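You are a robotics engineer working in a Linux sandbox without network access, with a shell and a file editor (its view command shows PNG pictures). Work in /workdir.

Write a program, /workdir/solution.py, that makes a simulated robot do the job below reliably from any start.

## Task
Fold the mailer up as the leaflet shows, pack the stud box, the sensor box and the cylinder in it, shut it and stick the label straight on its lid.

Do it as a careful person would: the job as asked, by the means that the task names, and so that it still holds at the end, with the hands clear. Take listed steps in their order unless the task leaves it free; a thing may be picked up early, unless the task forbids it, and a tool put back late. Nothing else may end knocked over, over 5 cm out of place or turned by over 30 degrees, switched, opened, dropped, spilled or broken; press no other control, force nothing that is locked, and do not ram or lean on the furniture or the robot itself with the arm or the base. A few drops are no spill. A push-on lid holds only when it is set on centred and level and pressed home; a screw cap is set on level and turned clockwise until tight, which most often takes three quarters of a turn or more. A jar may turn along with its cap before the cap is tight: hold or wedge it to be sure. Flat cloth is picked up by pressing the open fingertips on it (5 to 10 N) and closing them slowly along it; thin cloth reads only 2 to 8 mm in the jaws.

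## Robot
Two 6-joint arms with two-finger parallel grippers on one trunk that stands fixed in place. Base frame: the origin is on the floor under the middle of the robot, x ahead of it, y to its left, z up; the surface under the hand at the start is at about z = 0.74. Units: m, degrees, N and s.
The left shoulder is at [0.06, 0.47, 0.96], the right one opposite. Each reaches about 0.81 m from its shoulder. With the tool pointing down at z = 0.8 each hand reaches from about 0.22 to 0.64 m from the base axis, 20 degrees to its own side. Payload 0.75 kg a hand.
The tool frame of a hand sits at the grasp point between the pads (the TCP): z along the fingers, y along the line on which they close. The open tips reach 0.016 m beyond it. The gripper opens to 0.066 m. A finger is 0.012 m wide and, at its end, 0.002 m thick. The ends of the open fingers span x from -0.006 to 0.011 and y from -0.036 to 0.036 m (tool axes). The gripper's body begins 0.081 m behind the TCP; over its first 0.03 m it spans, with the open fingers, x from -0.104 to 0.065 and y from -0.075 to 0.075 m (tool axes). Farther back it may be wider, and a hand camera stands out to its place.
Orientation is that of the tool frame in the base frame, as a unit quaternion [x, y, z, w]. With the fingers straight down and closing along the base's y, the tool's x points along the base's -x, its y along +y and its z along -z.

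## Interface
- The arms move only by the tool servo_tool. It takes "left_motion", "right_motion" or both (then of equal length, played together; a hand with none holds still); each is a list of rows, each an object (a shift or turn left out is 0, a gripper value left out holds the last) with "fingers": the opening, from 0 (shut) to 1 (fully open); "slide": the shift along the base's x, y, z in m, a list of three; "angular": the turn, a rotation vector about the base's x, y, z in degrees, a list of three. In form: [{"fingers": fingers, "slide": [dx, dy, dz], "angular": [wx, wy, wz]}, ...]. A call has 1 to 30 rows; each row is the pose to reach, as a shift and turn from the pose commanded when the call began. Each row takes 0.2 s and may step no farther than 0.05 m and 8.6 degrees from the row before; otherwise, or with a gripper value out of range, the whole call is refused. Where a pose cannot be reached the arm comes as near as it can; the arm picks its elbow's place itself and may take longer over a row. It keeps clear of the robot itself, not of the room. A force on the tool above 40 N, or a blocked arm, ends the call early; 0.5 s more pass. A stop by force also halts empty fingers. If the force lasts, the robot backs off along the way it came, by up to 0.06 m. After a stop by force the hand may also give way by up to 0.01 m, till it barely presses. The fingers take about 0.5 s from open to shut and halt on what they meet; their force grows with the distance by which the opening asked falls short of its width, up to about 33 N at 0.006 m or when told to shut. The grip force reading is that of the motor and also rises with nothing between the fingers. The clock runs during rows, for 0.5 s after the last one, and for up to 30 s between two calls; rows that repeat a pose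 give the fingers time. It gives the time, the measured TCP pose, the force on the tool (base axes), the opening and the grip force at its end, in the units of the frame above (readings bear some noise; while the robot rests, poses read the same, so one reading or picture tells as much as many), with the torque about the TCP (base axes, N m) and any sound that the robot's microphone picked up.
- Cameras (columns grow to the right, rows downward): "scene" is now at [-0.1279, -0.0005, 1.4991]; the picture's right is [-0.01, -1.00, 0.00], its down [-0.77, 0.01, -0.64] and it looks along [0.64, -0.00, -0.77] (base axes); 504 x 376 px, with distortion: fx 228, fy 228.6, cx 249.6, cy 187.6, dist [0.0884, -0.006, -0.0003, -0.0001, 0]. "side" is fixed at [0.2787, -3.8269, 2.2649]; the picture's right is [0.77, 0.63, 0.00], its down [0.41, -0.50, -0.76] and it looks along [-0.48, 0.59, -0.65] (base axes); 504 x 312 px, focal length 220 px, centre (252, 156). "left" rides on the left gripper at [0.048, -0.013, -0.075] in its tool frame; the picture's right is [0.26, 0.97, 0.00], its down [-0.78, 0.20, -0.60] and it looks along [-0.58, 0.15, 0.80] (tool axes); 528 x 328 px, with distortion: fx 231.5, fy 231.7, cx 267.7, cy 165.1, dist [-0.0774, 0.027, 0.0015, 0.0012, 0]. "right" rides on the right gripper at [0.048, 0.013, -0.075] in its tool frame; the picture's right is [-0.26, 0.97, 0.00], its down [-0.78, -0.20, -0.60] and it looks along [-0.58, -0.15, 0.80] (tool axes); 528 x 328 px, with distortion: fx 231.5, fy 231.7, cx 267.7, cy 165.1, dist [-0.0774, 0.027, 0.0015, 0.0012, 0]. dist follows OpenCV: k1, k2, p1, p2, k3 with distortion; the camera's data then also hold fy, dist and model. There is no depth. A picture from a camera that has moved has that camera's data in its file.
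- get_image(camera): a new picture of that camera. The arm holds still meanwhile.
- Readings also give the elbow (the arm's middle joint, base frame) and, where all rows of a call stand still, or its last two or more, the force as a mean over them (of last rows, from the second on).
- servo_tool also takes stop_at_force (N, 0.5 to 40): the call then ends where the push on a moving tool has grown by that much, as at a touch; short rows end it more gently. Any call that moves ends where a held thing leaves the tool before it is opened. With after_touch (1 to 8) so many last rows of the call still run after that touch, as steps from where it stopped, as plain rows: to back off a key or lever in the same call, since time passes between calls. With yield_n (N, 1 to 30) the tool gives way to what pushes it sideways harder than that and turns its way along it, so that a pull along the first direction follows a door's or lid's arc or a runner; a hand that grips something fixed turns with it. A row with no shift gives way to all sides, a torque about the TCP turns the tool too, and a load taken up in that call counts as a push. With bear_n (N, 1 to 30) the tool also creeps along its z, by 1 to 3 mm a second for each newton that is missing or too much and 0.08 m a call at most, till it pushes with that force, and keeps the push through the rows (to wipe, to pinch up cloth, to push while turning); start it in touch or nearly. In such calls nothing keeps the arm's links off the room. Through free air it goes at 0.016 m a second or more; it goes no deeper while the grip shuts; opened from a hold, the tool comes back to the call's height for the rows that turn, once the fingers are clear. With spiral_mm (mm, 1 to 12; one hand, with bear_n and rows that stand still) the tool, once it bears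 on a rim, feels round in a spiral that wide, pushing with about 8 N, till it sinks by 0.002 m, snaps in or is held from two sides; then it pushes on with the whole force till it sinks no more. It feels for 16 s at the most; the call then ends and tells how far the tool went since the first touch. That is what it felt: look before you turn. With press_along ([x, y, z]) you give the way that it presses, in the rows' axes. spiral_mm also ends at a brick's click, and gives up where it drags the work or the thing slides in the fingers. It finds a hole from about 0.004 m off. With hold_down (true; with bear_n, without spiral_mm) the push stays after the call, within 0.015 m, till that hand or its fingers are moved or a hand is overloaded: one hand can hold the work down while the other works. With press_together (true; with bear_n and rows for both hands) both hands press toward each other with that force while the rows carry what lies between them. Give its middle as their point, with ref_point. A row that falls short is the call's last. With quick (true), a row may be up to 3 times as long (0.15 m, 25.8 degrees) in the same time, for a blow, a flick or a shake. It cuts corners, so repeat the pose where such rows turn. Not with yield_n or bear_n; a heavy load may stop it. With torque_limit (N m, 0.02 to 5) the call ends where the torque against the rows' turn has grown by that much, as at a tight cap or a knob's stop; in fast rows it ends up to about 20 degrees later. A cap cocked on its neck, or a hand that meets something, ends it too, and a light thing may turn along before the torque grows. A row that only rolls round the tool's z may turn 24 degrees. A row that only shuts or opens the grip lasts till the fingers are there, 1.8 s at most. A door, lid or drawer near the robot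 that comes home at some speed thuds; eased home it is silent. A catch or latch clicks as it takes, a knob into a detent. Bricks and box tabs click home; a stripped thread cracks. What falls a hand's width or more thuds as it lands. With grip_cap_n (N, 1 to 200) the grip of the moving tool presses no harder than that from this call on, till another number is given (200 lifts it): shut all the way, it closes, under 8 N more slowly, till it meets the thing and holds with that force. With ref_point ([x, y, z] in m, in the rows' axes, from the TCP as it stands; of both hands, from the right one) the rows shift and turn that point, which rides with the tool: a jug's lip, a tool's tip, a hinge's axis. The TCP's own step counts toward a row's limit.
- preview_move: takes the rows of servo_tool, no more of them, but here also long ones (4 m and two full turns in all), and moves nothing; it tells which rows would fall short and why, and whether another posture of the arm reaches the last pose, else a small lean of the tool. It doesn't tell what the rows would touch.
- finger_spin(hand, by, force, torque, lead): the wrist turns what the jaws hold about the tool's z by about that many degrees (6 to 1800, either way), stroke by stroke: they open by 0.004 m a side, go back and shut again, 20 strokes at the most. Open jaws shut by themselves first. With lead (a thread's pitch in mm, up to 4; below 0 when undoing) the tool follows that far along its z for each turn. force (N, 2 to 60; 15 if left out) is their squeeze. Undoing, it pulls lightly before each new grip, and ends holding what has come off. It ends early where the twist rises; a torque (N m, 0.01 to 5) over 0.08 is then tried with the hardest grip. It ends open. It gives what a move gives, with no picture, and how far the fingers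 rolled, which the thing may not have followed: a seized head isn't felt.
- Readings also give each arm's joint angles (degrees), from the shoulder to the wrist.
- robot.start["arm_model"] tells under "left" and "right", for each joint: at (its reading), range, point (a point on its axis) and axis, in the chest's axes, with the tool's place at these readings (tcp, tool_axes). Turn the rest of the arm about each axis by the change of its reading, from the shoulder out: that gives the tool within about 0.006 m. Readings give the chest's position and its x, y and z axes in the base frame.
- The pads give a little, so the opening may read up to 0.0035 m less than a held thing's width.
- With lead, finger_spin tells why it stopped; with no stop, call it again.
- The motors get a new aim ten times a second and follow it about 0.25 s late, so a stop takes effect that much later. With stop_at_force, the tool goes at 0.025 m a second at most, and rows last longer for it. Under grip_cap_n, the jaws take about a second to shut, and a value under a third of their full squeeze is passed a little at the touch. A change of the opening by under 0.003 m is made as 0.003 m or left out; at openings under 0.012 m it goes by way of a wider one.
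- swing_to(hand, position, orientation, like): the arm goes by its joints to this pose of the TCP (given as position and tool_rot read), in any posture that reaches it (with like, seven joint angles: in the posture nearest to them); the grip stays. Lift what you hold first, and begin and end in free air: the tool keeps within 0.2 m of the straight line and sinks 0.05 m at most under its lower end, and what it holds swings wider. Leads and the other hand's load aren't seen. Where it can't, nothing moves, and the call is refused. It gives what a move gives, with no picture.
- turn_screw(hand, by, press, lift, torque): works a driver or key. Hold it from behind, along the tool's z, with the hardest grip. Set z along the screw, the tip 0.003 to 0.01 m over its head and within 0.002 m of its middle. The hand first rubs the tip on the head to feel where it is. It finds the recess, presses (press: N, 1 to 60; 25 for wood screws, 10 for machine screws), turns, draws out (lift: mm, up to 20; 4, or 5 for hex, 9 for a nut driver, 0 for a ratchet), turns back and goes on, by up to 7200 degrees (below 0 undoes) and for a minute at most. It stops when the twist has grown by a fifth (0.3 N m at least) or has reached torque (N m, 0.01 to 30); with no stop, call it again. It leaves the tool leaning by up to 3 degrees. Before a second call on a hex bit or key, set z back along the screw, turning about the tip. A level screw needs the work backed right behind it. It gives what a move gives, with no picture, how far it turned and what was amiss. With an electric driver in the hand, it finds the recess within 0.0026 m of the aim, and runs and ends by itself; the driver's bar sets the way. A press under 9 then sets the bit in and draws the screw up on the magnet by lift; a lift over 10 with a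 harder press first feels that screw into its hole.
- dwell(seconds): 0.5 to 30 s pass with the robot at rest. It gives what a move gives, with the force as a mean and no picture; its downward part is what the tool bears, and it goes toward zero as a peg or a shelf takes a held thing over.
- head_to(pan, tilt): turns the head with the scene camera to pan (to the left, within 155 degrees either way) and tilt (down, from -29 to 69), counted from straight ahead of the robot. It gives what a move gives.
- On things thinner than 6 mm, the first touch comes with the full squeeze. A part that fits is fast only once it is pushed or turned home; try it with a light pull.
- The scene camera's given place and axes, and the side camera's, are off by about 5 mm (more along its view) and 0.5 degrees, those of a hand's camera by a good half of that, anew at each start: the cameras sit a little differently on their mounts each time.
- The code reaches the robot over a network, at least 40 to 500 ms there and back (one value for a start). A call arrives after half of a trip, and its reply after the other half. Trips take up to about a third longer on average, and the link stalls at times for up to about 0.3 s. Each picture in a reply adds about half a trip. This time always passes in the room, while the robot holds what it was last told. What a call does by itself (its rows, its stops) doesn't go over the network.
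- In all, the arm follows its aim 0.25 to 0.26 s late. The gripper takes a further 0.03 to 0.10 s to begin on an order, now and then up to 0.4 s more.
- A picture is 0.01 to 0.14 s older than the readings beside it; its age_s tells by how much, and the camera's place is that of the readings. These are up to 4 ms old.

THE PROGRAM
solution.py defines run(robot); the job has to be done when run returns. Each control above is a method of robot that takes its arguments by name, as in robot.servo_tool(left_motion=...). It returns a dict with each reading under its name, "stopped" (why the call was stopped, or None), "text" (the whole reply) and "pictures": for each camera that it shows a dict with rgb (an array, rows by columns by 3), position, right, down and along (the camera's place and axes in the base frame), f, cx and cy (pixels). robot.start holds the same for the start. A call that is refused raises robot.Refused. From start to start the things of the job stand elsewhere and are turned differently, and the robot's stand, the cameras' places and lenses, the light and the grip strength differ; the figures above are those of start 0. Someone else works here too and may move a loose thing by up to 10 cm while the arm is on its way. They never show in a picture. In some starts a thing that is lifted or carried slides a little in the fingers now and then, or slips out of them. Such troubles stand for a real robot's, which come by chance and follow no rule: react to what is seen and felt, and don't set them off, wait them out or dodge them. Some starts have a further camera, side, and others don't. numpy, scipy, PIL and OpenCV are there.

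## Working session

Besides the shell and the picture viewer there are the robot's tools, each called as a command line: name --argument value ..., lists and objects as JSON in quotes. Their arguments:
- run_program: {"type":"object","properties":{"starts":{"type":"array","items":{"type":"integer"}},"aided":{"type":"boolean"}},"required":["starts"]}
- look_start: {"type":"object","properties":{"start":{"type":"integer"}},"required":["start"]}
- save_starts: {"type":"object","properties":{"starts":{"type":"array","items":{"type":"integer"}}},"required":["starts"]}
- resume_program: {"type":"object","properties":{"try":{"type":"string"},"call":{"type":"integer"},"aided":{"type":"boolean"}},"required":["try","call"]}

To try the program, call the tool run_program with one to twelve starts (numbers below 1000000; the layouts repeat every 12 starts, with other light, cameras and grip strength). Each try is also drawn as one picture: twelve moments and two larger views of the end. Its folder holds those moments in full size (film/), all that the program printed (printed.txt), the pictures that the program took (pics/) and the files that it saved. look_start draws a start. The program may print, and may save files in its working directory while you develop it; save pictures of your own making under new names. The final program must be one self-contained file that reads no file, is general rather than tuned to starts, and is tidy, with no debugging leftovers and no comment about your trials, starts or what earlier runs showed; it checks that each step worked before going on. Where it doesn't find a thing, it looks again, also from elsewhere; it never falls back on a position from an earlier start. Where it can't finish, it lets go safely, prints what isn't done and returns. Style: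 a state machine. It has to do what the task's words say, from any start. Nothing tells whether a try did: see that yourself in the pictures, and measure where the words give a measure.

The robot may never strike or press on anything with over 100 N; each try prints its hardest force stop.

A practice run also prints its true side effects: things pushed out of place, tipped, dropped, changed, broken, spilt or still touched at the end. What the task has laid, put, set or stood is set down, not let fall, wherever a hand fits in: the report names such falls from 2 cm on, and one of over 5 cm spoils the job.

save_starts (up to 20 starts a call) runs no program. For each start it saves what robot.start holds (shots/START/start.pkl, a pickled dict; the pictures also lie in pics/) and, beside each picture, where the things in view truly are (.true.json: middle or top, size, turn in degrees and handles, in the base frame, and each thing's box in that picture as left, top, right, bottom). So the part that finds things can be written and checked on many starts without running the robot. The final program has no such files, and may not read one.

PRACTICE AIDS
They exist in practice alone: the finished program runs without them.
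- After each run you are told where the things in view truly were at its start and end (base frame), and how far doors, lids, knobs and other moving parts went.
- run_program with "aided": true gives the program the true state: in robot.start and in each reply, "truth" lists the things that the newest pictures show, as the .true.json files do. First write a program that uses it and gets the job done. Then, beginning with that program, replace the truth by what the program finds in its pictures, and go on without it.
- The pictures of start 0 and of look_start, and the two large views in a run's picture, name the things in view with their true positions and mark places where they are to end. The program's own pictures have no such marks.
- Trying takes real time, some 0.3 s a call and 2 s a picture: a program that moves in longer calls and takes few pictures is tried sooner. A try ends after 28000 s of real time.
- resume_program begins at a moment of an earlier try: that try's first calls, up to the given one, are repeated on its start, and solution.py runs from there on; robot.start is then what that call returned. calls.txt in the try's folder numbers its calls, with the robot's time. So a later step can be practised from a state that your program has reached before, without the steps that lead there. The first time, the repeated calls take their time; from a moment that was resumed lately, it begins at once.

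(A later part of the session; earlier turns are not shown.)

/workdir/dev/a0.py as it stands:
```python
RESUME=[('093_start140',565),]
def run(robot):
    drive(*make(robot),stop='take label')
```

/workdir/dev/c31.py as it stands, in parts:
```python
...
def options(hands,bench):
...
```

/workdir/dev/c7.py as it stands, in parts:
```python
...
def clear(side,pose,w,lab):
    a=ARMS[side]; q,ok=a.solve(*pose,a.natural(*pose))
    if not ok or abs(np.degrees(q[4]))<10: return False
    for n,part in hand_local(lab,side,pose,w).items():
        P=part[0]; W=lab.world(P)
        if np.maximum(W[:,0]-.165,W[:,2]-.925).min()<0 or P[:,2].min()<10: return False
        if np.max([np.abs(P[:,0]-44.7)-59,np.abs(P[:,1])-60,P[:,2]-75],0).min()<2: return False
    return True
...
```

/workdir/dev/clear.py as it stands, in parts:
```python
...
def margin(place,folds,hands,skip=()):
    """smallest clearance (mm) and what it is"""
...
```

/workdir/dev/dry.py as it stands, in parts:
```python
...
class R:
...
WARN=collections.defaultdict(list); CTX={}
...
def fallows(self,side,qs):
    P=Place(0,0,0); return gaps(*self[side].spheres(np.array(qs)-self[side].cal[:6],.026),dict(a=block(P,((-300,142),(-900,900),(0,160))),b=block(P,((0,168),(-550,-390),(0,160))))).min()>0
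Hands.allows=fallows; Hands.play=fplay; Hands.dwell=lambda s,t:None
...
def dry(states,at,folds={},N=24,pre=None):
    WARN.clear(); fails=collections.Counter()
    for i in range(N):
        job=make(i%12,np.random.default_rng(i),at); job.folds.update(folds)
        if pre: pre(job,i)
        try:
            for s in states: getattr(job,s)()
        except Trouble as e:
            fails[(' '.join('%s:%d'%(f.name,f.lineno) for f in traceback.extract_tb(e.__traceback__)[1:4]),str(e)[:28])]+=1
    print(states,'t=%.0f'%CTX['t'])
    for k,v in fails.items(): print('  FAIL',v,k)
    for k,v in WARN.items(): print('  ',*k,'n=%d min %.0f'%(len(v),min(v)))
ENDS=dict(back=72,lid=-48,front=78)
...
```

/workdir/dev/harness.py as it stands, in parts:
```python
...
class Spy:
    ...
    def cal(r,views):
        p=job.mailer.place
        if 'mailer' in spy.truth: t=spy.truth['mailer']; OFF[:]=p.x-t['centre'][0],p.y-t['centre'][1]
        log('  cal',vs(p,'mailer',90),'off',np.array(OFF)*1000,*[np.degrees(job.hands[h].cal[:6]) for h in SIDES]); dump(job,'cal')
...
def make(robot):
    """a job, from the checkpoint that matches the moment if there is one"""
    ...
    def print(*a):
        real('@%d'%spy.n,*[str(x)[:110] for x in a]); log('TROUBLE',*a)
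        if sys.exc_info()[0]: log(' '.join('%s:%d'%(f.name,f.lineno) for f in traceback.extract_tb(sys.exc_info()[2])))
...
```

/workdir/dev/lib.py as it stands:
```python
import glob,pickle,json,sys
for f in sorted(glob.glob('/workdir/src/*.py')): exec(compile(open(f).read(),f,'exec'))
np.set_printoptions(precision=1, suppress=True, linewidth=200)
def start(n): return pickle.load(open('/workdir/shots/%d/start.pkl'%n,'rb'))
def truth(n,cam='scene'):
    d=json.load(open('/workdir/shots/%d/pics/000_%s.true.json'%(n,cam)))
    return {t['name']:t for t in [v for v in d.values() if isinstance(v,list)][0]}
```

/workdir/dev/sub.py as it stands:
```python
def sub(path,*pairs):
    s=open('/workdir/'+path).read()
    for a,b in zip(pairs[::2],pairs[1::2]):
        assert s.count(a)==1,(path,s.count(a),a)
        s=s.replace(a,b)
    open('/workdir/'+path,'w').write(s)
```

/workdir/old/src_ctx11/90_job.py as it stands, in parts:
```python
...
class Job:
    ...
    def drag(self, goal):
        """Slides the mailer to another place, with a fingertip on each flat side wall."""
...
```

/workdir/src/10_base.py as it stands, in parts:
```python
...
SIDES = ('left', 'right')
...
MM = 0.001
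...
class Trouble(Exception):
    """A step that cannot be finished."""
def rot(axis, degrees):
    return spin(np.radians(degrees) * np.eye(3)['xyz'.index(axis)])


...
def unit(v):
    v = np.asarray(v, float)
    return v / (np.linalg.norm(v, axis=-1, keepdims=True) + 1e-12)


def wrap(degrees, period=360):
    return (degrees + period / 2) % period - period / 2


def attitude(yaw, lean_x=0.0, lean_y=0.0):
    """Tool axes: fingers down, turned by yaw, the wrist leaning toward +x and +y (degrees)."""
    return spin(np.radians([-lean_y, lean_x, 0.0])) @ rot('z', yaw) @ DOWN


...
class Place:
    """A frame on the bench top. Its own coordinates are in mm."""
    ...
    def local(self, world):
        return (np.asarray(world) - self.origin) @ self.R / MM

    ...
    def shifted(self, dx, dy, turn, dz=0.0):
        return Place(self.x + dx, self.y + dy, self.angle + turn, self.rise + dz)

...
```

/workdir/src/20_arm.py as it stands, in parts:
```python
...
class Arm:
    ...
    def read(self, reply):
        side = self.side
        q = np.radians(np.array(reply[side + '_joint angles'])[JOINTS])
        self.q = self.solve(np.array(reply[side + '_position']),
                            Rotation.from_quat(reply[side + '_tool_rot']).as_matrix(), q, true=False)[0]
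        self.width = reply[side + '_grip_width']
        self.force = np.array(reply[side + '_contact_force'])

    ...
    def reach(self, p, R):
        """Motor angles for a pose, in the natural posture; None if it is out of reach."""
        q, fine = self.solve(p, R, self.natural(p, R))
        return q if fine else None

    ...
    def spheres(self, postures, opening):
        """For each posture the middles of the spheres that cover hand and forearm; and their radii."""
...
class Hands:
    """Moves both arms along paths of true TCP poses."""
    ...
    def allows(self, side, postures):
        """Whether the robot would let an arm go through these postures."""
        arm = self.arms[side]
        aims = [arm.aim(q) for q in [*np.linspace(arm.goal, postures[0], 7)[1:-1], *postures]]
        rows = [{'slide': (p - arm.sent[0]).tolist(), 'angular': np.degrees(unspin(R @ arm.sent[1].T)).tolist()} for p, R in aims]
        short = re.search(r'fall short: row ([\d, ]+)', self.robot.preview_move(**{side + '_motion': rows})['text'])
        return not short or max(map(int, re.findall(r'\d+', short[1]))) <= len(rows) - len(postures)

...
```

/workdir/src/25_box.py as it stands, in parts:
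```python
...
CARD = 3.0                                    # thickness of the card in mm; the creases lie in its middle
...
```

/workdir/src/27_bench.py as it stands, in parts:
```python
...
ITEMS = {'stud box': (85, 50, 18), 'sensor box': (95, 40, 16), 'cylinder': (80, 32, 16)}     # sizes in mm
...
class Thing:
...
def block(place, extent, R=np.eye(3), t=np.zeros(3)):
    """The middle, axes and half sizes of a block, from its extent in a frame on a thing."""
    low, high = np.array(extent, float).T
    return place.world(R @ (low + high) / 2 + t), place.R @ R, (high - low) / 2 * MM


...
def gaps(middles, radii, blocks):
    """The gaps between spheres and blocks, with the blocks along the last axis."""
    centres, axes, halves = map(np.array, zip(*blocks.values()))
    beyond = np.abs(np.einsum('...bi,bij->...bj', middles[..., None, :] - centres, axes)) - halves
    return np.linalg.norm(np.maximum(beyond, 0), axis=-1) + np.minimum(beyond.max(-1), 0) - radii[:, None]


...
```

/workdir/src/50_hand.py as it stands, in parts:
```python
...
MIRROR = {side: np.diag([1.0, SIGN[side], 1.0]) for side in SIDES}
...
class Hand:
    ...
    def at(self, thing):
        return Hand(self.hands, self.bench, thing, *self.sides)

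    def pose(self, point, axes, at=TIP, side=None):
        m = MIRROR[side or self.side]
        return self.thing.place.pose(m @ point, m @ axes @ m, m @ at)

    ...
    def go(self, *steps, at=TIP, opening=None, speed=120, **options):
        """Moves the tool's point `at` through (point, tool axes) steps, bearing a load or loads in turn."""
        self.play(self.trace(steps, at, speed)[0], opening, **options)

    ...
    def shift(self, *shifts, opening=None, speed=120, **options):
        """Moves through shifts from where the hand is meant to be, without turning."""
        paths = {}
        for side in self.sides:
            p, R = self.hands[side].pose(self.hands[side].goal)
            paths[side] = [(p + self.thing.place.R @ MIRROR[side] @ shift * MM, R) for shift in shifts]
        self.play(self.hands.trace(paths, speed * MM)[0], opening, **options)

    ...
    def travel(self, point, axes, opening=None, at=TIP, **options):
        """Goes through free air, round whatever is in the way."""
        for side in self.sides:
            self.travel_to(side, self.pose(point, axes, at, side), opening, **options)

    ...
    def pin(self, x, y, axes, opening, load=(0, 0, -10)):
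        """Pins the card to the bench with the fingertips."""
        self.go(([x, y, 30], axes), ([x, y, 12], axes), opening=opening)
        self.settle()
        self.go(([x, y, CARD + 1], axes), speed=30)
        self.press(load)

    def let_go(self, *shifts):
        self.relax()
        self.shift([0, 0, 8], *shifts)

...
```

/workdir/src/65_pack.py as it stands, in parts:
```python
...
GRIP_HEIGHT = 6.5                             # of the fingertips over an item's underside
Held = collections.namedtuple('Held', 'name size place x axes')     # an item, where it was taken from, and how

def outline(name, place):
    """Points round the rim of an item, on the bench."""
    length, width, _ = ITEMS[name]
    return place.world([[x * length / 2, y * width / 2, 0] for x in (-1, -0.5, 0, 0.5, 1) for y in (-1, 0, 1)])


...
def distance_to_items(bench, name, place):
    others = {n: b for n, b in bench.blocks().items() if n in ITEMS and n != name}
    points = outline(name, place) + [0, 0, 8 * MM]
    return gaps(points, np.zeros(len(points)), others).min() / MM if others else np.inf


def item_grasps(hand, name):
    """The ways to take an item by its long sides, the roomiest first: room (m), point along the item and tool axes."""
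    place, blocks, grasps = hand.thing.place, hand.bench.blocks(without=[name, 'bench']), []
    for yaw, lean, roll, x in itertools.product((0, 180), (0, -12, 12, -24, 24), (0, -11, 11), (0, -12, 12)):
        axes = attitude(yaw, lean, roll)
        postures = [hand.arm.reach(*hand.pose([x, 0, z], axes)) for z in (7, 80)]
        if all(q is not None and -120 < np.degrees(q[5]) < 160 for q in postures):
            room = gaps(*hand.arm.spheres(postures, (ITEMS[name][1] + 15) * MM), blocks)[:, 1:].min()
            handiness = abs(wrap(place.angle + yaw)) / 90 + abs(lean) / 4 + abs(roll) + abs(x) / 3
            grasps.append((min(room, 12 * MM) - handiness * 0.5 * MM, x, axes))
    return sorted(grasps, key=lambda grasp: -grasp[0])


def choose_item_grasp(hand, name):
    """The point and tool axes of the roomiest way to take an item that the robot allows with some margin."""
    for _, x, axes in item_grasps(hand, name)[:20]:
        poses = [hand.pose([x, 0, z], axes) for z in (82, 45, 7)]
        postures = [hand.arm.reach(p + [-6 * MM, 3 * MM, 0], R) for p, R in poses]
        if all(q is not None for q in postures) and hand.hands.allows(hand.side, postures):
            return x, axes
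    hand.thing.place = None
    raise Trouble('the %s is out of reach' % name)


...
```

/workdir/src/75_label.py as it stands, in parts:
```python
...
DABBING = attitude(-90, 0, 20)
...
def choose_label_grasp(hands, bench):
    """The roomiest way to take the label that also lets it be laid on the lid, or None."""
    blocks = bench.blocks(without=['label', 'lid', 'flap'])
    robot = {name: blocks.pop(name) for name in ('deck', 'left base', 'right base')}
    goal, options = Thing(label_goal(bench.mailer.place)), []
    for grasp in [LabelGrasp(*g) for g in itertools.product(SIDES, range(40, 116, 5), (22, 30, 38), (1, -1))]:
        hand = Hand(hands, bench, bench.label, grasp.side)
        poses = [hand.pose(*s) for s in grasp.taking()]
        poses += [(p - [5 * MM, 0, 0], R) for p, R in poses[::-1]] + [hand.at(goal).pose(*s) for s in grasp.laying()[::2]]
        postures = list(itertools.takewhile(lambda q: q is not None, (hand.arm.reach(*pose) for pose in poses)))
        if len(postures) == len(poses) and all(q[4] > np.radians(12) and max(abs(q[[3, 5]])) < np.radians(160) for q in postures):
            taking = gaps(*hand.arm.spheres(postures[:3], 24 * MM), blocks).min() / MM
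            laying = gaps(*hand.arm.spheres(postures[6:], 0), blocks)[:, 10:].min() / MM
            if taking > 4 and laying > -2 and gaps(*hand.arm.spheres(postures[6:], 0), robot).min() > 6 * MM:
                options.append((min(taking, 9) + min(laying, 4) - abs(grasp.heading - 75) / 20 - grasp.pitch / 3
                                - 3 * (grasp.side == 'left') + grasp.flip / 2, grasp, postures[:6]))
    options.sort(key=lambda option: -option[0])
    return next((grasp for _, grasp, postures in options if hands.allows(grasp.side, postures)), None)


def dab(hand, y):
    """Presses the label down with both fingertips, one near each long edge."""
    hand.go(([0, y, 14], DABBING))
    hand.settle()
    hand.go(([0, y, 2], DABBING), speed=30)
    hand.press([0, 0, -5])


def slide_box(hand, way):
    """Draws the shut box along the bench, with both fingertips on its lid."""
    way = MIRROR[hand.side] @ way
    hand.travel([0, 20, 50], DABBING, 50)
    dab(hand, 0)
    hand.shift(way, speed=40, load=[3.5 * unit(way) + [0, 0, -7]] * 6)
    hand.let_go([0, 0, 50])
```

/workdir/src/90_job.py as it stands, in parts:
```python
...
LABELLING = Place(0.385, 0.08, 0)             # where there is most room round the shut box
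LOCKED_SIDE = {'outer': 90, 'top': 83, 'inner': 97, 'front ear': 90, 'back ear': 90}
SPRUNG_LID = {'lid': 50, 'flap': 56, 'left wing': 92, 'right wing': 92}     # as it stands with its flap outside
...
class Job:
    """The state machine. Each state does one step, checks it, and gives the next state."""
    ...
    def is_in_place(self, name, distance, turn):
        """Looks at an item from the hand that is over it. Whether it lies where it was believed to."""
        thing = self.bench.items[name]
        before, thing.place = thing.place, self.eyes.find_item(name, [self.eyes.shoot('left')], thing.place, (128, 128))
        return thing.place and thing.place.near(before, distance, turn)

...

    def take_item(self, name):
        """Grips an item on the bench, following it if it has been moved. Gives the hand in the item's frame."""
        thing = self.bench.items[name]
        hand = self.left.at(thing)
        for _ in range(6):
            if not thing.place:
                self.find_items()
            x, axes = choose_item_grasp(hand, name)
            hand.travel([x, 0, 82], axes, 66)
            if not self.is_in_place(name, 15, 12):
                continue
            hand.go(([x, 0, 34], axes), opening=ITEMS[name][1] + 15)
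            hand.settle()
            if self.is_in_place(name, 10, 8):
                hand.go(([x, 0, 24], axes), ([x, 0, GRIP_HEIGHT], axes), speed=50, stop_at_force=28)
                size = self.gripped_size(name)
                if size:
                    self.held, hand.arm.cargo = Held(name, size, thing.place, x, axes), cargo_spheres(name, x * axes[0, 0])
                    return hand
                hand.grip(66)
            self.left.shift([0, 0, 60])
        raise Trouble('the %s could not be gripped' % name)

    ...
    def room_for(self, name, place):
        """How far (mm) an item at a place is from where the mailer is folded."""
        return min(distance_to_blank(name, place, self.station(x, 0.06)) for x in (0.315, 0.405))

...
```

```bash
cd /workdir; cat src/10_base.py | sed -n 1,140p; grep -n "def find_item" -A48 src/45_eyes.py
```

```text
import collections
import contextlib
import copy
import functools
import itertools
import re

import numpy as np
import cv2
from scipy.spatial.transform import Rotation

SIDES = ('left', 'right')
SIGN = {'left': 1, 'right': -1}
MM = 0.001
TABLE = 0.74                                  # height of the bench top
DOWN = np.diag([-1.0, 1.0, -1.0])             # tool axes with the fingers straight down
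TIP = np.array([3.3, 0.0, 16.0]) * MM         # middle of the fingertips in the tool frame
FULL_OPENING = 0.066


class Trouble(Exception):
    """A step that cannot be finished."""


def rot(axis, degrees):
    return spin(np.radians(degrees) * np.eye(3)['xyz'.index(axis)])


def spin(vector):
    return cv2.Rodrigues(np.asarray(vector, float))[0]


def unspin(matrix):
    return Rotation.from_matrix(matrix).as_rotvec()


def unit(v):
    v = np.asarray(v, float)
    return v / (np.linalg.norm(v, axis=-1, keepdims=True) + 1e-12)


def wrap(degrees, period=360):
    return (degrees + period / 2) % period - period / 2


def attitude(yaw, lean_x=0.0, lean_y=0.0):
    """Tool axes: fingers down, turned by yaw, the wrist leaning toward +x and +y (degrees)."""
    return spin(np.radians([-lean_y, lean_x, 0.0])) @ rot('z', yaw) @ DOWN


def pointing(along, camera_side):
    """Tool axes with the fingers along one direction and the hand camera toward another."""
    z = unit(along)
    y = unit(np.cross(z, camera_side))
    return np.array([np.cross(y, z), y, z]).T


def polar(centre, outward, radius, degrees):
    """A point on an upright circle; the angle counts upward from the level direction outward."""
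    a = np.radians(degrees)
    return np.asarray(centre, float) + radius * (np.cos(a) * np.r_[outward, 0] + [0, 0, np.sin(a)])


class Place:
    """A frame on the bench top. Its own coordinates are in mm."""

    def __init__(self, x, y, angle, rise=0.0):
        self.x, self.y, self.angle, self.rise = x, y, angle, rise
        self.origin, self.R = np.array([x, y, TABLE + rise]), rot('z', angle)

    def world(self, local):
        return np.asarray(local, float) * MM @ self.R.T + self.origin

    def local(self, world):
        return (np.asarray(world) - self.origin) @ self.R / MM

    def pose(self, point, axes, at=TIP):
        """The TCP pose that puts the tool's point `at` on a local point, with local tool axes."""
        R = self.R @ axes
        return self.world(point) - R @ at, R

    def shifted(self, dx, dy, turn, dz=0.0):
        return Place(self.x + dx, self.y + dy, self.angle + turn, self.rise + dz)

    def relative(self, other):
        """Another place as it lies in this one's frame."""
        return Place(*self.local(other.origin)[:2] * MM, other.angle - self.angle, other.rise)

    def absolute(self, other):
        """Where a place is that is given in this one's frame."""
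        return Place(*self.world(other.origin / MM)[:2], other.angle + self.angle, other.rise)

    def near(self, other, distance, turn):
        return np.hypot(self.x - other.x, self.y - other.y) < distance * MM and abs(self.angle - other.angle) < turn

    def __repr__(self):
        return '(%.4f, %.4f, %.1f)' % (self.x, self.y, self.angle)
87:    def find_item(self, name, views, around, reach=(8, 8)):
88-        """Seeks an item, flat or on edge, within reach of the place where it is expected. Gives its place, or None."""
89-        others, found = self.bench.blocks(without=[name, 'bench', 'deck', *PANELS]), []
90-        views = [view.without(others.values()) for view in views]
91-        for size, doubt in zip(stances(name), (0, 0.25)):
92-            shape = ITEM_SHAPES[size]
93-            rough = shape.seek(shape.at, around, views, reach, 8, np.arange(-90, 90, 15))[1]
94-            for (start, trust), view in itertools.product(((around, 0.05), (rough, 0)), views):
95-                share, place = shape.seek(shape.at, start, [view], (24, 24), 4, np.arange(-24, 25, 6))
96-                found += [(share + trust - doubt, shape, place, view)] * bool(share > 0.3)
97-        if not found:
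98-            return None
99-        _, shape, place, view = max(found, key=lambda option: option[0])
100-        return shape.refine(shape.at, place, [view], (6, 4, 2, 2))
101-
102-    def find_held(self, size, side, grip):
103-        """How far (mm) an item has slid along itself and upward in a hand; `grip` is its own pose in the tool frame."""
104-        shape, view = ITEM_SHAPES[size], self.shoot(side)
105-        p, R = view.arm.pose()
106-
107-        def frames(x):
108-            axes = R @ grip[1] @ rot('y', x[2])
109-            return axes @ shape.turns, p + R @ (grip[0] + grip[1] @ [x[0], x[3], x[1]] * MM) + shape.middles * MM @ axes.T
110-
111-        colour = cv2.morphologyEx(view.colour(shape.colour), cv2.MORPH_CLOSE, np.ones((31, 31)))
112-        rough = max(itertools.product(range(-16, 17, 4), (-8, -4, 0), [0], [0]),
113-                    key=lambda x: shape.match(frames(x), view, colour) - 0.2 * np.hypot(*x[:2]))
114-        return shape.fit(frames, np.array(rough, float), [5, 3, 3, 1], [view], (5, 3, 2), play=[1e-4] * 6)[0][:2]
115-
116-    def find_label(self, views, around=Place(0.42, -0.30, 0, FEEDER_HEIGHT * MM), reach=200):
117-        """Seeks the label at the height of a place and within reach of it. Gives its place, or None."""
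118-        views = [view.without([self.bench.blocks()['leaflet']]) for view in views] if reach > 30 else views
119-        share, place = LABEL_SHAPE.seek(LABEL_SHAPE.at, around, views, (reach, reach), 4, np.linspace(-1, 1, 25) * min(reach, 60))
120-        found = share > (0.55 if reach > 30 else 0.4)
121-        return LABEL_SHAPE.refine(LABEL_SHAPE.at, place, views, (6, 4, 2, 2)) if found else None
122-
123-    def find_label_close(self, view, around):
124-        """Finds the label from a hand that is beside it, where its height is as much in doubt as its place."""
125-        def frames(x):
126-            return LABEL_SHAPE.at(around.shifted(*x))
127-
128-        fits = []
129-        for rise in np.arange(-12, 13, 4) * MM:
130-            share, place = LABEL_SHAPE.seek(LABEL_SHAPE.at, around.shifted(0, 0, 0, rise), [view], (21, 21), 3, np.arange(-12, 13, 3))
131-            if share > 0.35:
132-                start = [place.x - around.x, place.y - around.y, place.angle - around.angle, rise]
133-                fits.append(LABEL_SHAPE.fit(frames, np.zeros(4), [0.01, 0.01, 5, 0.005], [view], (6, 4, 2, 2, 2), start)[0])
134-        return around.shifted(*max(fits, key=lambda x: LABEL_SHAPE.match(frames(x), view, view.colour('white')))) if fits else None
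135-
```

```bash
cd /workdir; mkdir -p old; cp -r src old/src_ctx16; cat > dev/c32.py <<'EOF'
__name__='x'; exec(open('/workdir/dev/dry.py').read())
job=make(2,np.random.default_rng(2),lambda j:Place(.291,.007,-5)); 
for h in SIDES: job.hands[h].cal[:]=0
job.bench.items['stud box'].place=Place(.2107,.2526,-79.8)
hand=job.left.at(job.bench.items['stud box'])
P=Place(0,0,0)
B=dict(a=block(P,((-300,142),(-900,900),(0,160))),b=block(P,((0,168),(390,550),(0,160))))
for sc,x,axes in item_grasps(hand,'stud box')[:24]:
    qs=[hand.arm.reach(p+[-.006,.003,0],R) for p,R in [hand.pose([x,0,z],axes) for z in (82,45,7)]]
    print('%.1f'%(sc*1000),x,np.round((hand.thing.place.R@axes)[:,2],2),np.round((hand.thing.place.R@axes)[:,0],2),None if any(q is None for q in qs) else np.round(gaps(*hand.arm.spheres(np.array(qs),.066),B).min(1)[:,0]*1000), np.round(np.degrees(qs[-1])) if qs[-1] is not None else None)
for n in range(12):
    o=[]
    for nm in ITEMS:
        t=next(truth(k,c)[nm] for k in range(n,32,12) for c in('scene','left','right') if nm in truth(k,c)); o.append('(%.2f,%.2f,%4.0f)'%(*t['centre'][:2],wrap(t['yaw'],180)))
    print(n,*o)
EOF
python3 dev/c32.py; grep -n "preview\|fall short" runs/099_start158/printed.txt | head -5; sed -n 1,60p dev/harness.py 2>/dev/null | head -5; ls dev | tr '\n' ' '
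```

```text
-11.9 12 [-0.2  0.4 -0.9] [-0.1  0.9  0.4] [12. 11. 11.] [ 57.  30. 116.   1.  60. -24.]
-12.1 0 [-0.2  0.4 -0.9] [-0.1  0.9  0.4] [10.  9.  9.] [ 56.  29. 119.   0.  59. -24.]
-14.1 12 [-0.2  0.4 -0.9] [ 0.1 -0.9 -0.4] [11.  9.  9.] [ 56.  29. 118.   1.  60. 156.]
-14.1 12 [-0.2  0.2 -1. ] [-0.1  1.   0.2] [10.  7.  7.] [ 54.  24. 125.   6.  47. -31.]
-14.2 0 [-0.2  0.4 -0.9] [ 0.1 -0.9 -0.4] [8. 7. 7.] [ 56.  28. 120.   0.  58. 156.]
-14.2 0 [-0.2  0.2 -1. ] [-0.1  1.   0.2] [7. 5. 5.] [ 53.  23. 128.   6.  46. -32.]
-16.2 -12 [-0.2  0.4 -0.9] [-0.1  0.9  0.4] [7. 7. 7.] [ 55.  28. 122.  -0.  57. -25.]
-16.8 12 [-0.2 -0.  -1. ] [-0.2  1.   0. ] [7. 3. 3.] [ 50.  19. 134.  17.  34. -45.]
-16.8 12 [-0.2  0.2 -1. ] [ 0.1 -1.  -0.2] [8. 5. 5.] [ 53.  23. 127.   6.  46. 149.]
-16.9 0 [-0.2 -0.  -1. ] [-0.2  1.   0. ] [5. 1. 1.] [ 49.  18. 136.  17.  33. -46.]
-16.9 0 [-0.2  0.2 -1. ] [ 0.1 -1.  -0.2] [6. 3. 3.] [ 52.  22. 129.   6.  45. 148.]
-18.3 -12 [-0.2  0.4 -0.9] [ 0.1 -0.9 -0.4] [6. 5. 5.] [ 55.  27. 123.  -0.  57. 155.]
-18.4 -12 [-0.2  0.2 -1. ] [-0.1  1.   0.2] [5. 3. 3.] [ 52.  22. 130.   6.  44. -33.]
-19.8 12 [-0.2 -0.  -1. ] [ 0.2 -1.   0. ] [6. 0. 0.] [ 49.  18. 135.  17.  34. 134.]
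-19.9 0 [-0.2 -0.  -1. ] [ 0.2 -1.   0. ] [ 4. -2. -2.] [ 48.  17. 137.  17.  33. 133.]
-21.0 -12 [-0.2 -0.  -1. ] [-0.2  1.   0. ] [ 3. -1. -1.] [ 47.  17. 138.  17.  32. -48.]
-21.0 -12 [-0.2  0.2 -1. ] [ 0.1 -1.  -0.2] [4. 1. 1.] [ 51.  21. 131.   6.  44. 147.]
-22.6 12 [-0.1 -0.2 -1. ] [-0.2  1.  -0.2] [ 5. -1. -1.] [ 45.  16. 142.  41.  24. -73.]
-22.7 0 [-0.1 -0.2 -1. ] [-0.2  1.  -0.2] [ 2. -3. -3.] [ 43.  15. 144.  43.  24. -76.]
-24.0 -12 [-0.2 -0.  -1. ] [ 0.2 -1.   0. ] [ 1. -4. -4.] [ 46.  16. 140.  18.  32. 131.]
-25.9 12 [-0.1 -0.2 -1. ] [ 0.2 -1.   0.2] [ 3. -5. -4.] [ 44.  16. 143.  43.  24. 104.]
-26.0 0 [-0.1 -0.2 -1. ] [ 0.2 -1.   0.2] [ 1. -7. -6.] [ 42.  15. 145.  44.  23. 101.]
-26.8 -12 [-0.1 -0.2 -1. ] [-0.2  1.  -0.2] [ 0. -6. -5.] [ 41.  14. 146.  44.  24. -79.]
-27.4 12 [-0.1  0.4 -0.9] [-0.2  0.9  0.4] [ -3. -10. -10.] [ 63.  28. 120.  -8.  56. -11.]
0 (0.41,0.33, -15) (0.59,0.24, -63) (0.44,0.44, -76)
1 (0.45,0.34, -29) (0.44,0.26,   4) (0.21,0.38, -56)
2 (0.23,0.35, -79) (0.37,0.32, -90) (0.52,0.32,  50)
3 (0.33,0.47,  17) (0.39,0.32,   6) (0.60,0.24,  10)
4 (0.26,0.37, -54) (0.32,0.48,  52) (0.54,0.38, -81)
5 (0.57,0.30, -29) (0.31,0.44,  -3) (0.54,0.47, -60)
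6 (0.28,0.44, -68) (0.51,0.46,  -5) (0.37,0.34, -28)
7 (0.36,0.42, -13) (0.47,0.43, -75) (0.46,0.32, -24)
8 (0.29,0.41,  84) (0.37,0.44, -65) (0.50,0.47,  -9)
9 (0.49,0.42, -35) (0.28,0.40,  46) (0.52,0.25,  45)
10 (0.34,0.35, -84) (0.55,0.23, -14) (0.43,0.44,   1)
11 (0.28,0.35, -68) (0.37,0.36, -68) (0.48,0.30, -88)


# ================= development harness
import pickle, os, sys, time, traceback
np.set_printoptions(precision=1, suppress=True, linewidth=200)
a0.py a1.py a2.py c1.py c10.py c2.py c20.py c21.py c3.py c30.py c31.py c32.py c4.py c5.py c6.py c7.py c8.py c9.py cals.pkl clear.py dry.py ds.py e1.py e10.py e11.py e12.py e13.py e14.py e15.py e16.py e17.py e18.py e19.py e2.py e20.py e21.py e22.py e23.py e24.py e25.py e26.py e27.py e28.py e3.py e30.py e31.py e32.py e33.py e34.py e4.py e5.py e6.py e7.py e8.py e9.py flat.py harness.py kin.py lg.sh lib.py locks.sh r.sh show.py show2.py st1.py sub.py t1.py t2.py top.py v1.py v10.py v11.py v12.py v13.py v14.py v15.py v16.py v2.py v3.py v30.py v31.py v32.py v33.py v34.py v35.py v36.py v37.py v38.py v39.py v4.py v40.py v41.py v42.py v43.py v44.py v45.py v5.py v6.py v7.py v8.py v9.py vis.py 
```

```bash
cd /workdir; cat > /tmp/p.py <<'EOF'
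exec(open('/workdir/dev/sub.py').read())
sub('src/65_pack.py',
"""Held = collections""",
"""OPEN_BENCH = Place(0.40, 0.38, 0)             # where the left hand takes an item most easily
Held = collections""",
"""blocks)[:, 1:].min()""", """blocks).min()""",
'''    """The point and tool axes of the roomiest way to take an item that the robot allows with some margin."""
    for _, x, axes in item_grasps(hand, name)[:20]:
        poses = [hand.pose([x, 0, z], axes) for z in (82, 45, 7)]
        postures = [hand.arm.reach(p + [-6 * MM, 3 * MM, 0], R) for p, R in poses]
        if all(q is not None for q in postures) and hand.hands.allows(hand.side, postures):
            return x, axes
    hand.thing.place = None
    raise Trouble('the %s is out of reach' % name)
''',
'''    """The point and tool axes of the roomiest way to take an item that the robot allows with some margin, or None."""
    for room, x, axes in item_grasps(hand, name)[:12]:
        poses = [hand.pose([x, 0, z], axes) for z in (82, 45, 7)]
        postures = [hand.arm.reach(p + [-9 * MM, 4 * MM, 0], R) for p, R in poses]
        if room > -12 * MM and all(q is not None for q in postures) and hand.hands.allows(hand.side, postures):
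            return x, axes
    return None


def choose_item_drag(hand, name):
    """The tool axes and the shift (mm) that draw an item into the open; the hand's frame is on the item's top."""
    place, blocks = hand.bench.items[name].place, hand.bench.blocks(without=[name, 'bench'])
    points, toward = outline(name, place) + [0, 0, MM], unit(OPEN_BENCH.origin - place.origin)
    way = max((rot('z', heading) @ [45, 0, 0] for heading in range(0, 360, 20)),
              key=lambda way: min(gaps(points + way * MM, np.zeros(len(points)), blocks).min() / MM, 30) + 0.2 * way @ toward)
    for lean, yaw in itertools.product((15, 25, 35, 0, -15), (0, -45, -90)):
        axes = attitude(yaw, lean)
        postures = [hand.arm.reach(*hand.pose(point, axes)) for point in ([0, 0, 65], [0, 0, 0], way)]
        if all(q is not None for q in postures) and gaps(*hand.arm.spheres(postures, 20 * MM), blocks).min() > 8 * MM:
            return axes, way
    hand.bench.items[name].place = None
    raise Trouble('the %s is out of reach' % name)
''')
sub('src/50_hand.py',
'''    def let_go(self, *shifts):''',
'''    def drag(self, way):
        """Draws what the fingertips press on along the bench, and lets go."""
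        self.shift(way, speed=40, load=[3.5 * unit(way) + [0, 0, -7]] * 6)
        self.let_go([0, 0, 50])

    def let_go(self, *shifts):''')
sub('src/75_label.py',
'''    way = MIRROR[hand.side] @ way
    hand.travel([0, 20, 50], DABBING, 50)
    dab(hand, 0)
    hand.shift(way, speed=40, load=[3.5 * unit(way) + [0, 0, -7]] * 6)
    hand.let_go([0, 0, 50])
''',
'''    hand.travel([0, 20, 50], DABBING, 50)
    dab(hand, 0)
    hand.drag(MIRROR[hand.side] @ way)
''')
sub('src/90_job.py',
'''    def take_item(self, name):''',
'''    def drag_item(self, name):
        """Draws an item into the open by its top, where the fingers cannot get at its sides."""
        thing = self.bench.items[name]
        top = Thing(Place(thing.place.x, thing.place.y, 0, (ITEMS[name][2] - CARD) * MM))
        hand = self.left.at(top)
        axes, way = choose_item_drag(hand, name)
        hand.travel([0, 0, 65], axes, 20)
        if self.is_in_place(name, 15, 20):
            hand.pin(*top.place.local(thing.place.origin)[:2], axes, 20, load=[0, 0, -5])
            hand.drag(way)
            thing.place = thing.place.shifted(*way[:2] * MM, 0)

    def take_item(self, name):''',
'''            x, axes = choose_item_grasp(hand, name)
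''',
'''            grasp = choose_item_grasp(hand, name)
            if not grasp:
                self.drag_item(name)
                continue
            x, axes = grasp
''')
sub('dev/dry.py', "dict(a=block(P,((-300,142),(-900,900),(0,160))),b=block(P,((0,168),(-550,-390),(0,160))))", "dict(a=block(P,((-300,155),(-900,900),(0,180))),c=block(P,((0,175),(385,555),(0,165))),b=block(P,((0,168),(-550,-390),(0,160))))")
EOF
python3 /tmp/p.py
cat > dev/c33.py <<'EOF'
__name__='x'; exec(open('/workdir/dev/dry.py').read())
Hands.settle=lambda *a,**k:None
rng=np.random.default_rng(1); N=0; D=0
BOX={**ENDS,'back':90,'front':90,**{s+' '+p:90 for s in SIDES for p in('outer','top','inner','front ear','back ear')}}
drags=[]
od=Job.drag_item
def dd(self,name): drags.append(repr(self.bench.items[name].place)); od(self,name)
Job.drag_item=dd
for i in range(int(sys.argv[1])):
    n=i%12
    job=make(n,rng,lambda j:Place(.355,.08,0)); job.folds.update(BOX)
    for nm in ITEMS:
        t=next(truth(k,c)[nm] for k in range(n,32,12) for c in('scene','left','right') if nm in truth(k,c)); job.bench.items[nm].place=Place(*t['centre'][:2],wrap(t['yaw'],180))
    nm=list(ITEMS)[rng.integers(3)]; th=job.bench.items[nm]; p0=th.place
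    while True:
        a=rng.uniform(0,360); th.place=p0.shifted(*(rot('z',a)@[rng.uniform(.05,.1),0,0])[:2],0)
        o=outline(nm,th.place)
        if o[:,0].min()>.175 and o[:,1].max()<.62 and gaps(o+[0,0,.005],np.zeros(len(o)),job.bench.blocks([nm,'bench'])).min()>.008: break
    p1=th.place; drags.clear(); N+=1
    try: job.take_item(nm); r='ok'
    except Trouble as e: r=str(e)
    if drags or r!='ok': D+=1; print(n,nm,p1,'others %.0f'%distance_to_items(job.bench,nm,p1),len(drags),th.place,r)
print(N,D)
for k,v in WARN.items():
    if min(v)<0: print('  ',*k,'n=%d min %.0f'%(len(v),min(v)))
EOF
time python3 dev/c33.py 180
```

```text
8 stud box (0.2262, 0.3480, 84.0) others 109 1 (0.2685, 0.3634, 84.0) ok
8 stud box (0.2341, 0.4073, 84.0) others 77 1 (0.2791, 0.4073, 84.0) ok
0 sensor box (0.5146, 0.2041, -63.0) others 68 1 None the sensor box is out of reach
8 stud box (0.2313, 0.3996, 84.0) others 83 1 (0.2763, 0.3996, 84.0) ok
7 cylinder (0.4761, 0.2600, -24.0) others 93 1 None the cylinder is out of reach
1 sensor box (0.3739, 0.2193, 4.0) others 76 1 (0.3817, 0.2636, 4.0) ok
10 sensor box (0.5212, 0.1687, -14.0) others 159 1 None the sensor box is out of reach
180 7
real	3m1.784s
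user	2m53.774s
sys	0m0.219s
```

```bash
cd /workdir; cat > /tmp/p.py <<'EOF'
exec(open('/workdir/dev/sub.py').read())
sub('src/65_pack.py',
'''    for lean, yaw in itertools.product((15, 25, 35, 0, -15), (0, -45, -90)):
        axes = attitude(yaw, lean)
        postures = [hand.arm.reach(*hand.pose(point, axes)) for point in ([0, 0, 65], [0, 0, 0], way)]
        if all(q is not None for q in postures) and gaps(*hand.arm.spheres(postures, 20 * MM), blocks).min() > 8 * MM:
            return axes, way
    hand.bench.items[name].place = None
    raise Trouble('the %s is out of reach' % name)
''',
'''    options = []
    for yaw, lean_x, lean_y in itertools.product((0, -45, -90), (0, 15, 30, -15), (0, 20, 40)):
        axes = attitude(yaw, lean_x, lean_y)
        postures = [hand.arm.reach(*hand.pose(point, axes)) for point in (-65 * axes[:, 2], [0, 0, 0], way)]
        if all(q is not None for q in postures):
            room = gaps(*hand.arm.spheres(postures, 0), blocks)[:, 10:].min() / MM
            options.append((min(room, 15) - np.hypot(lean_x, lean_y) / 5 + yaw / 90, axes))
    if not options:
        hand.bench.items[name].place = None
        raise Trouble('the %s is out of reach' % name)
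    return max(options, key=lambda option: option[0])[1], way
''')
sub('src/90_job.py',
'''        hand.travel([0, 0, 65], axes, 20)
        if self.is_in_place(name, 15, 20):
            hand.pin(*top.place.local(thing.place.origin)[:2], axes, 20, load=[0, 0, -5])
''',
'''        hand.travel(-65 * axes[:, 2], axes, 66)
        if self.is_in_place(name, 15, 20):
            hand.pin(*top.place.local(thing.place.origin)[:2], axes, 0, load=[0, 0, -5])
''')
sub('dev/c33.py',"""    p1=th.place;""","""    if job.room_for(nm,p0)<42 and rng.uniform()<.5: continue
    p1=th.place;""",
"""def dd(self,name): drags.append(repr(self.bench.items[name].place)); od(self,name)""",
"""def dd(self,name): drags.append(repr(self.bench.items[name].place)); od(self,name)
oc=choose_item_drag
def choose_item_drag(hand,name):
    axes,way=oc(hand,name); B=hand.bench.blocks([name,'bench']); qs=[hand.arm.reach(*hand.pose(p,axes)) for p in (-65*axes[:,2],[0,0,0],way)]
    g=gaps(*hand.arm.spheres(qs,0),B).min((0,1)); print('    ',np.round(-axes[:,2],2),np.round(axes[:,0],1),np.round(way),list(B)[g.argmin()],'%.0f'%(g.min()*1000),'best grasp %.0f'%(item_grasps(hand.at(hand.bench.items[name]),name)+[[-1]])[0][0].__mul__(1000)); return axes,way""")
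EOF
python3 /tmp/p.py; time python3 dev/c33.py 200
```

```text
     [ 0.3 -0.   1. ] [-1.   0.   0.3] [45.  0.  0.] left base 14 best grasp -11
8 stud box (0.2225, 0.3678, 84.0) others 104 1 (0.2675, 0.3678, 84.0) ok
     [ 0.5 -0.   0.9] [-0.9  0.   0.5] [ 42. -15.   0.] sensor box 36 best grasp -19
8 stud box (0.2272, 0.4701, 84.0) others 83 1 (0.2695, 0.4547, 84.0) ok
     [ 0.3 -0.   1. ] [-1.   0.   0.3] [ 42. -15.   0.] left base 15 best grasp -14
8 stud box (0.2326, 0.4358, 84.0) others 74 1 (0.2749, 0.4204, 84.0) ok
     [0.5 0.6 0.6] [-0.9  0.2  0.5] [-8. 44.  0.] stud box 7 best grasp -19
1 sensor box (0.4801, 0.1900, 4.0) others 92 1 (0.4723, 0.2343, 4.0) ok
     [ 0.5 -0.   0.9] [-0.9  0.   0.5] [45.  0.  0.] left base 31 best grasp -22
8 stud box (0.2197, 0.4018, 84.0) others 93 1 (0.2647, 0.4018, 84.0) ok
     [0.2 0.6 0.7] [-0.1  0.8 -0.6] [-22.  39.   0.] sensor box 27 best grasp -15
7 cylinder (0.5011, 0.2329, -24.0) others 118 1 (0.4786, 0.2718, -24.0) ok
     [ 0.5 -0.   0.9] [-0.9  0.   0.5] [ 42. -15.   0.] sensor box 37 best grasp -18
8 stud box (0.2278, 0.4193, 84.0) others 80 1 (0.2700, 0.4040, 84.0) ok
     [0.2 0.6 0.7] [-1.   0.1  0.2] [-22.  39.   0.] left wing 35 best grasp -13
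5 stud box (0.5160, 0.2221, -29.0) others 171 1 (0.4935, 0.2610, -29.0) ok
     [0.5 0.6 0.6] [-0.9  0.2  0.5] [-8. 44.  0.] left wing 10 best grasp -15
9 cylinder (0.4838, 0.1750, 45.0) others 165 1 (0.4760, 0.2193, 45.0) ok
146 9
   <module>.take_item left left base n=3 min -3
   gripped_size.grip left left base n=2 min -3
real	3m28.749s
user	2m55.158s
sys	0m0.316s
```

```bash
cd /workdir; python3 dev/c31.py | cut -c1-170; cat dev/r.sh; cat dev/a1.py; dev/r.sh ",stop='square up'" 099_start158:74
```

```text
0 (0.44,-0.25,-35) 0.34 27 5 r h80 p22 f-1 T10 L23 A-6 | 5 r h80 p22 f1 T8 L23 A51 | 4 r h85 p22 f-1 T9 L23 A5
0 (0.44,-0.25,-35) 0.38 31 6 r h75 p22 f1 T9 L22 A68 | 5 r h80 p22 f-1 T10 L22 A34 | 5 r h80 p22 f1 T8 L22 A80
1 (0.41,-0.29,-15) 0.34 22 5 r h80 p22 f1 T8 L23 A51 | 4 r h85 p22 f-1 T9 L23 A5 | 3 r h85 p22 f1 T6 L23 A66
1 (0.41,-0.29,-15) 0.38 21 5 r h80 p22 f-1 T10 L22 A34 | 5 r h80 p22 f1 T8 L22 A80 | 4 r h85 p22 f-1 T9 L22 A45
2 (0.45,-0.29,-9) 0.34 37 5 r h80 p22 f1 T8 L23 A51 | 5 r h80 p22 f-1 T11 L23 A-6 | 5 r h85 p22 f-1 T9 L23 A5
2 (0.45,-0.29,-9) 0.38 40 6 r h75 p22 f1 T10 L22 A68 | 5 r h80 p22 f1 T8 L22 A81 | 5 r h75 p22 f-1 T13 L22 A24
3 (0.48,-0.27,-18) 0.34 30 5 r h80 p22 f1 T9 L23 A51 | 5 r h80 p22 f-1 T11 L23 A-6 | 5 r h85 p22 f-1 T9 L23 A5
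3 (0.48,-0.27,-18) 0.38 24 5 r h80 p22 f1 T9 L22 A81 | 5 r h80 p22 f-1 T11 L22 A34 | 5 r h85 p22 f-1 T9 L22 A45
4 (0.26,-0.26,-13) 0.34 13 3 l h80 p22 f1 T9 L5 A73 | 2 l h75 p22 f1 T10 L3 A57 | 2 l h70 p22 f1 T12 L3 A44
4 (0.26,-0.26,-13) 0.38 13 3 l h80 p22 f1 T9 L5 A108 | 2 l h75 p22 f1 T10 L3 A93 | 2 l h70 p22 f1 T12 L3 A78
5 (0.39,-0.26,2) 0.34 37 5 r h80 p22 f1 T8 L23 A51 | 5 r h80 p22 f-1 T10 L23 A-6 | 4 r h85 p22 f-1 T9 L23 A5
5 (0.39,-0.26,2) 0.38 42 6 r h75 p22 f1 T10 L22 A68 | 5 r h75 p22 f-1 T12 L23 A24 | 5 r h80 p22 f-1 T10 L22 A34
6 (0.53,-0.30,37) 0.34 19 2 r h80 p30 f-1 T11 L23 A-6 | -1 r h80 p38 f-1 T12 L23 A-6 | -3 r h85 p30 f-1 T4 L23 A5
6 (0.53,-0.30,37) 0.38 15 2 r h80 p30 f-1 T11 L22 A34 | -0 r h80 p38 f-1 T12 L22 A34 | -0 r h50 p30 f1 T15 L22 A-9
7 (0.33,-0.28,8) 0.34 35 5 r h80 p22 f-1 T10 L23 A-6 | 5 r h80 p22 f1 T8 L23 A51 | 4 r h85 p22 f-1 T9 L23 A5
7 (0.33,-0.28,8) 0.38 37 6 r h75 p22 f1 T9 L22 A68 | 5 r h80 p22 f-1 T10 L22 A34 | 5 r h80 p22 f1 T8 L22 A80
8 (0.49,-0.30,16) 0.34 33 3 r h80 p30 f1 T9 L23 A51 | 2 r h80 p30 f-1 T12 L23 A-6 | 2 r h85 p30 f-1 T10 L23 A5
8 (0.49,-0.30,16) 0.38 33 4 r h75 p30 f1 T11 L22 A68 | 3 r h80 p30 f1 T9 L22 A81 | 2 r h75 p30 f-1 T14 L22 A24
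9 (0.31,-0.33,2) 0.34 8 4 r h80 p22 f1 T7 L23 A51 | 2 r h85 p22 f1 T6 L23 A66 | 2 r h80 p30 f1 T8 L23 A51
9 (0.31,-0.33,2) 0.38 11 6 r h75 p22 f1 T9 L22 A68 | 4 r h80 p22 f1 T7 L22 A80 | 4 r h75 p30 f1 T10 L22 A68
10 (0.41,-0.27,-36) 0.34 18 2 r h80 p30 f1 T8 L23 A51 | 0 r h85 p30 f1 T6 L23 A66 | -0 r h80 p38 f1 T8 L23 A51
10 (0.41,-0.27,-36) 0.38 18 2 r h80 p30 f1 T8 L22 A80 | 1 r h75 p38 f1 T10 L22 A68 | 0 r h85 p30 f1 T6 L22 A93
11 (0.28,-0.28,8) 0.34 8 4 r h80 p22 f1 T7 L20 A51 | 2 r h85 p22 f1 T5 L17 A66 | 2 r h80 p30 f1 T8 L20 A51
11 (0.28,-0.28,8) 0.38 11 6 r h75 p22 f1 T9 L21 A68 | 4 r h80 p22 f1 T7 L17 A80 | 4 r h75 p30 f1 T9 L21 A68
6.961764574050903
#!/bin/bash
# r.sh "drive args" try:call ...   builds solution.py for resuming
cd /workdir; A=$1; shift; echo -n "RESUME=[" > dev/a0.py; for r in "$@"; do echo -n "('${r%:*}',${r#*:})," >> dev/a0.py; done; echo "]" >> dev/a0.py
echo -e "def run(robot):\n    drive(*make(robot)$A)" >> dev/a0.py; ./build.sh dev/a0.py
def run(robot):
    drive(*make(robot))
```

resume_program --try "099_start158" --call 74 --aided true

```text
start 158: the program ran to its end; ended at 224 s after 41 calls; force stops 0; side effects: none; picture: runs/100_start158/film.png
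truly, at the start (base frame, m): mailer middle [0.291, 0.009, 0.741], turned -95.0 degrees; stud box middle [0.233, 0.347, 0.749], turned -79.0 degrees; mailer inside top [0.295, 0.008, 0.743], turned -95.0 degrees; sensor box middle [0.373, 0.317, 0.748], turned -90.0 degrees; cylinder middle [0.52, 0.319, 0.748], turned 50.0 degrees; label middle [0.449, -0.286, 0.815], turned -99.0 degrees; mailer left inner wall middle [0.31, 0.207, 0.741], turned to 0.0 degrees (shut 90.0, open 0.0); mailer back wall middle [0.379, 0.0, 0.741], turned to -0.0 degrees (shut 90.0, open 0.0); mailer front wall middle [0.204, 0.017, 0.741], turned to 0.0 degrees (shut 90.0, open 0.0); mailer left wall top middle [0.307, 0.173, 0.741], turned to 0.0 degrees (shut 90.0, open 0.0); mailer right outer wall middle [0.279, -0.121, 0.741], turned to -0.0 degrees (shut 90.0, open 0.0); mailer left back ear middle [0.389, 0.12, 0.741], turned to 0.0 degrees (shut 90.0, open 0.0); mailer right back ear middle [0.366, -0.119, 0.741], turned to 0.0 degrees (shut 90.0, open 0.0); mailer right front ear middle [0.193, -0.103, 0.741], turned to -0.0 degrees (shut 90.0, open 0.0); mailer left outer wall middle [0.303, 0.138, 0.741], turned to -0.0 degrees (shut 90.0, open 0.0); mailer right wall top middle [0.276, -0.155, 0.741], turned to 0.0 degrees (shut 90.0, open 0.0)
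truly, at the end (base frame, m): mailer middle [0.291, 0.009, 0.741], turned -95.0 degrees; stud box middle [0.304, 0.5, 0.749], turned -90.0 degrees; mailer inside top [0.295, 0.008, 0.743], turned -95.0 degrees; sensor box middle [0.382, 0.398, 0.748], turned -90.0 degrees; cylinder middle [0.562, 0.317, 0.748], turned 52.0 degrees; label middle [0.449, -0.286, 0.815], turned -99.0 degrees; mailer right inner wall middle [0.272, -0.189, 0.741], turned to 0.0 degrees (shut 90.0, open 0.0); mailer left inner wall middle [0.31, 0.207, 0.741], turned to 0.0 degrees (shut 90.0, open 0.0); mailer right wall top middle [0.276, -0.155, 0.741], turned to 0.0 degrees (shut 90.0, open 0.0); mailer left wall top middle [0.307, 0.173, 0.741], turned to 0.0 degrees (shut 90.0, open 0.0); mailer right outer wall middle [0.279, -0.121, 0.741], turned to -0.0 degrees (shut 90.0, open 0.0); mailer left outer wall middle [0.303, 0.138, 0.741], turned to -0.0 degrees (shut 90.0, open 0.0); mailer right back ear middle [0.366, -0.119, 0.741], turned to 0.0 degrees (shut 90.0, open 0.0); mailer left front ear middle [0.216, 0.136, 0.741], turned to -0.0 degrees (shut 90.0, open 0.0); mailer left back ear middle [0.389, 0.12, 0.741], turned to 0.0 degrees (shut 90.0, open 0.0); mailer right front ear middle [0.193, -0.103, 0.741], turned to -0.0 degrees (shut 90.0, open 0.0)
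truly, parts that move: mailer left inner wall turns from 90 (shut) to 0 (open) degrees: 0 at the start, 0 to 0 on the way, 0 at the end; mailer back wall turns from 90 (shut) to 0 (open) degrees: -0 at the start, -0 to -0 on the way, -0 at the end; mailer front wall turns from 90 (shut) to 0 (open) degrees: 0 at the start, 0 to 0 on the way, 0 at the end; mailer left wall top turns from 90 (shut) to 0 (open) degrees: 0 at the start, 0 to 0 on the way, 0 at the end; mailer right outer wall turns from 90 (shut) to 0 (open) degrees: -0 at the start, -0 to -0 on the way, -0 at the end; mailer left back ear turns from 90 (shut) to 0 (open) degrees: 0 at the start, 0 to 0 on the way, 0 at the end; mailer right back ear turns from 90 (shut) to 0 (open) degrees: 0 at the start, 0 to 0 on the way, 0 at the end; mailer right front ear turns from 90 (shut) to 0 (open) degrees: -0 at the start, -0 to -0 on the way, -0 at the end
make room@74 make room@110 square up@115 t=224 real=58
```

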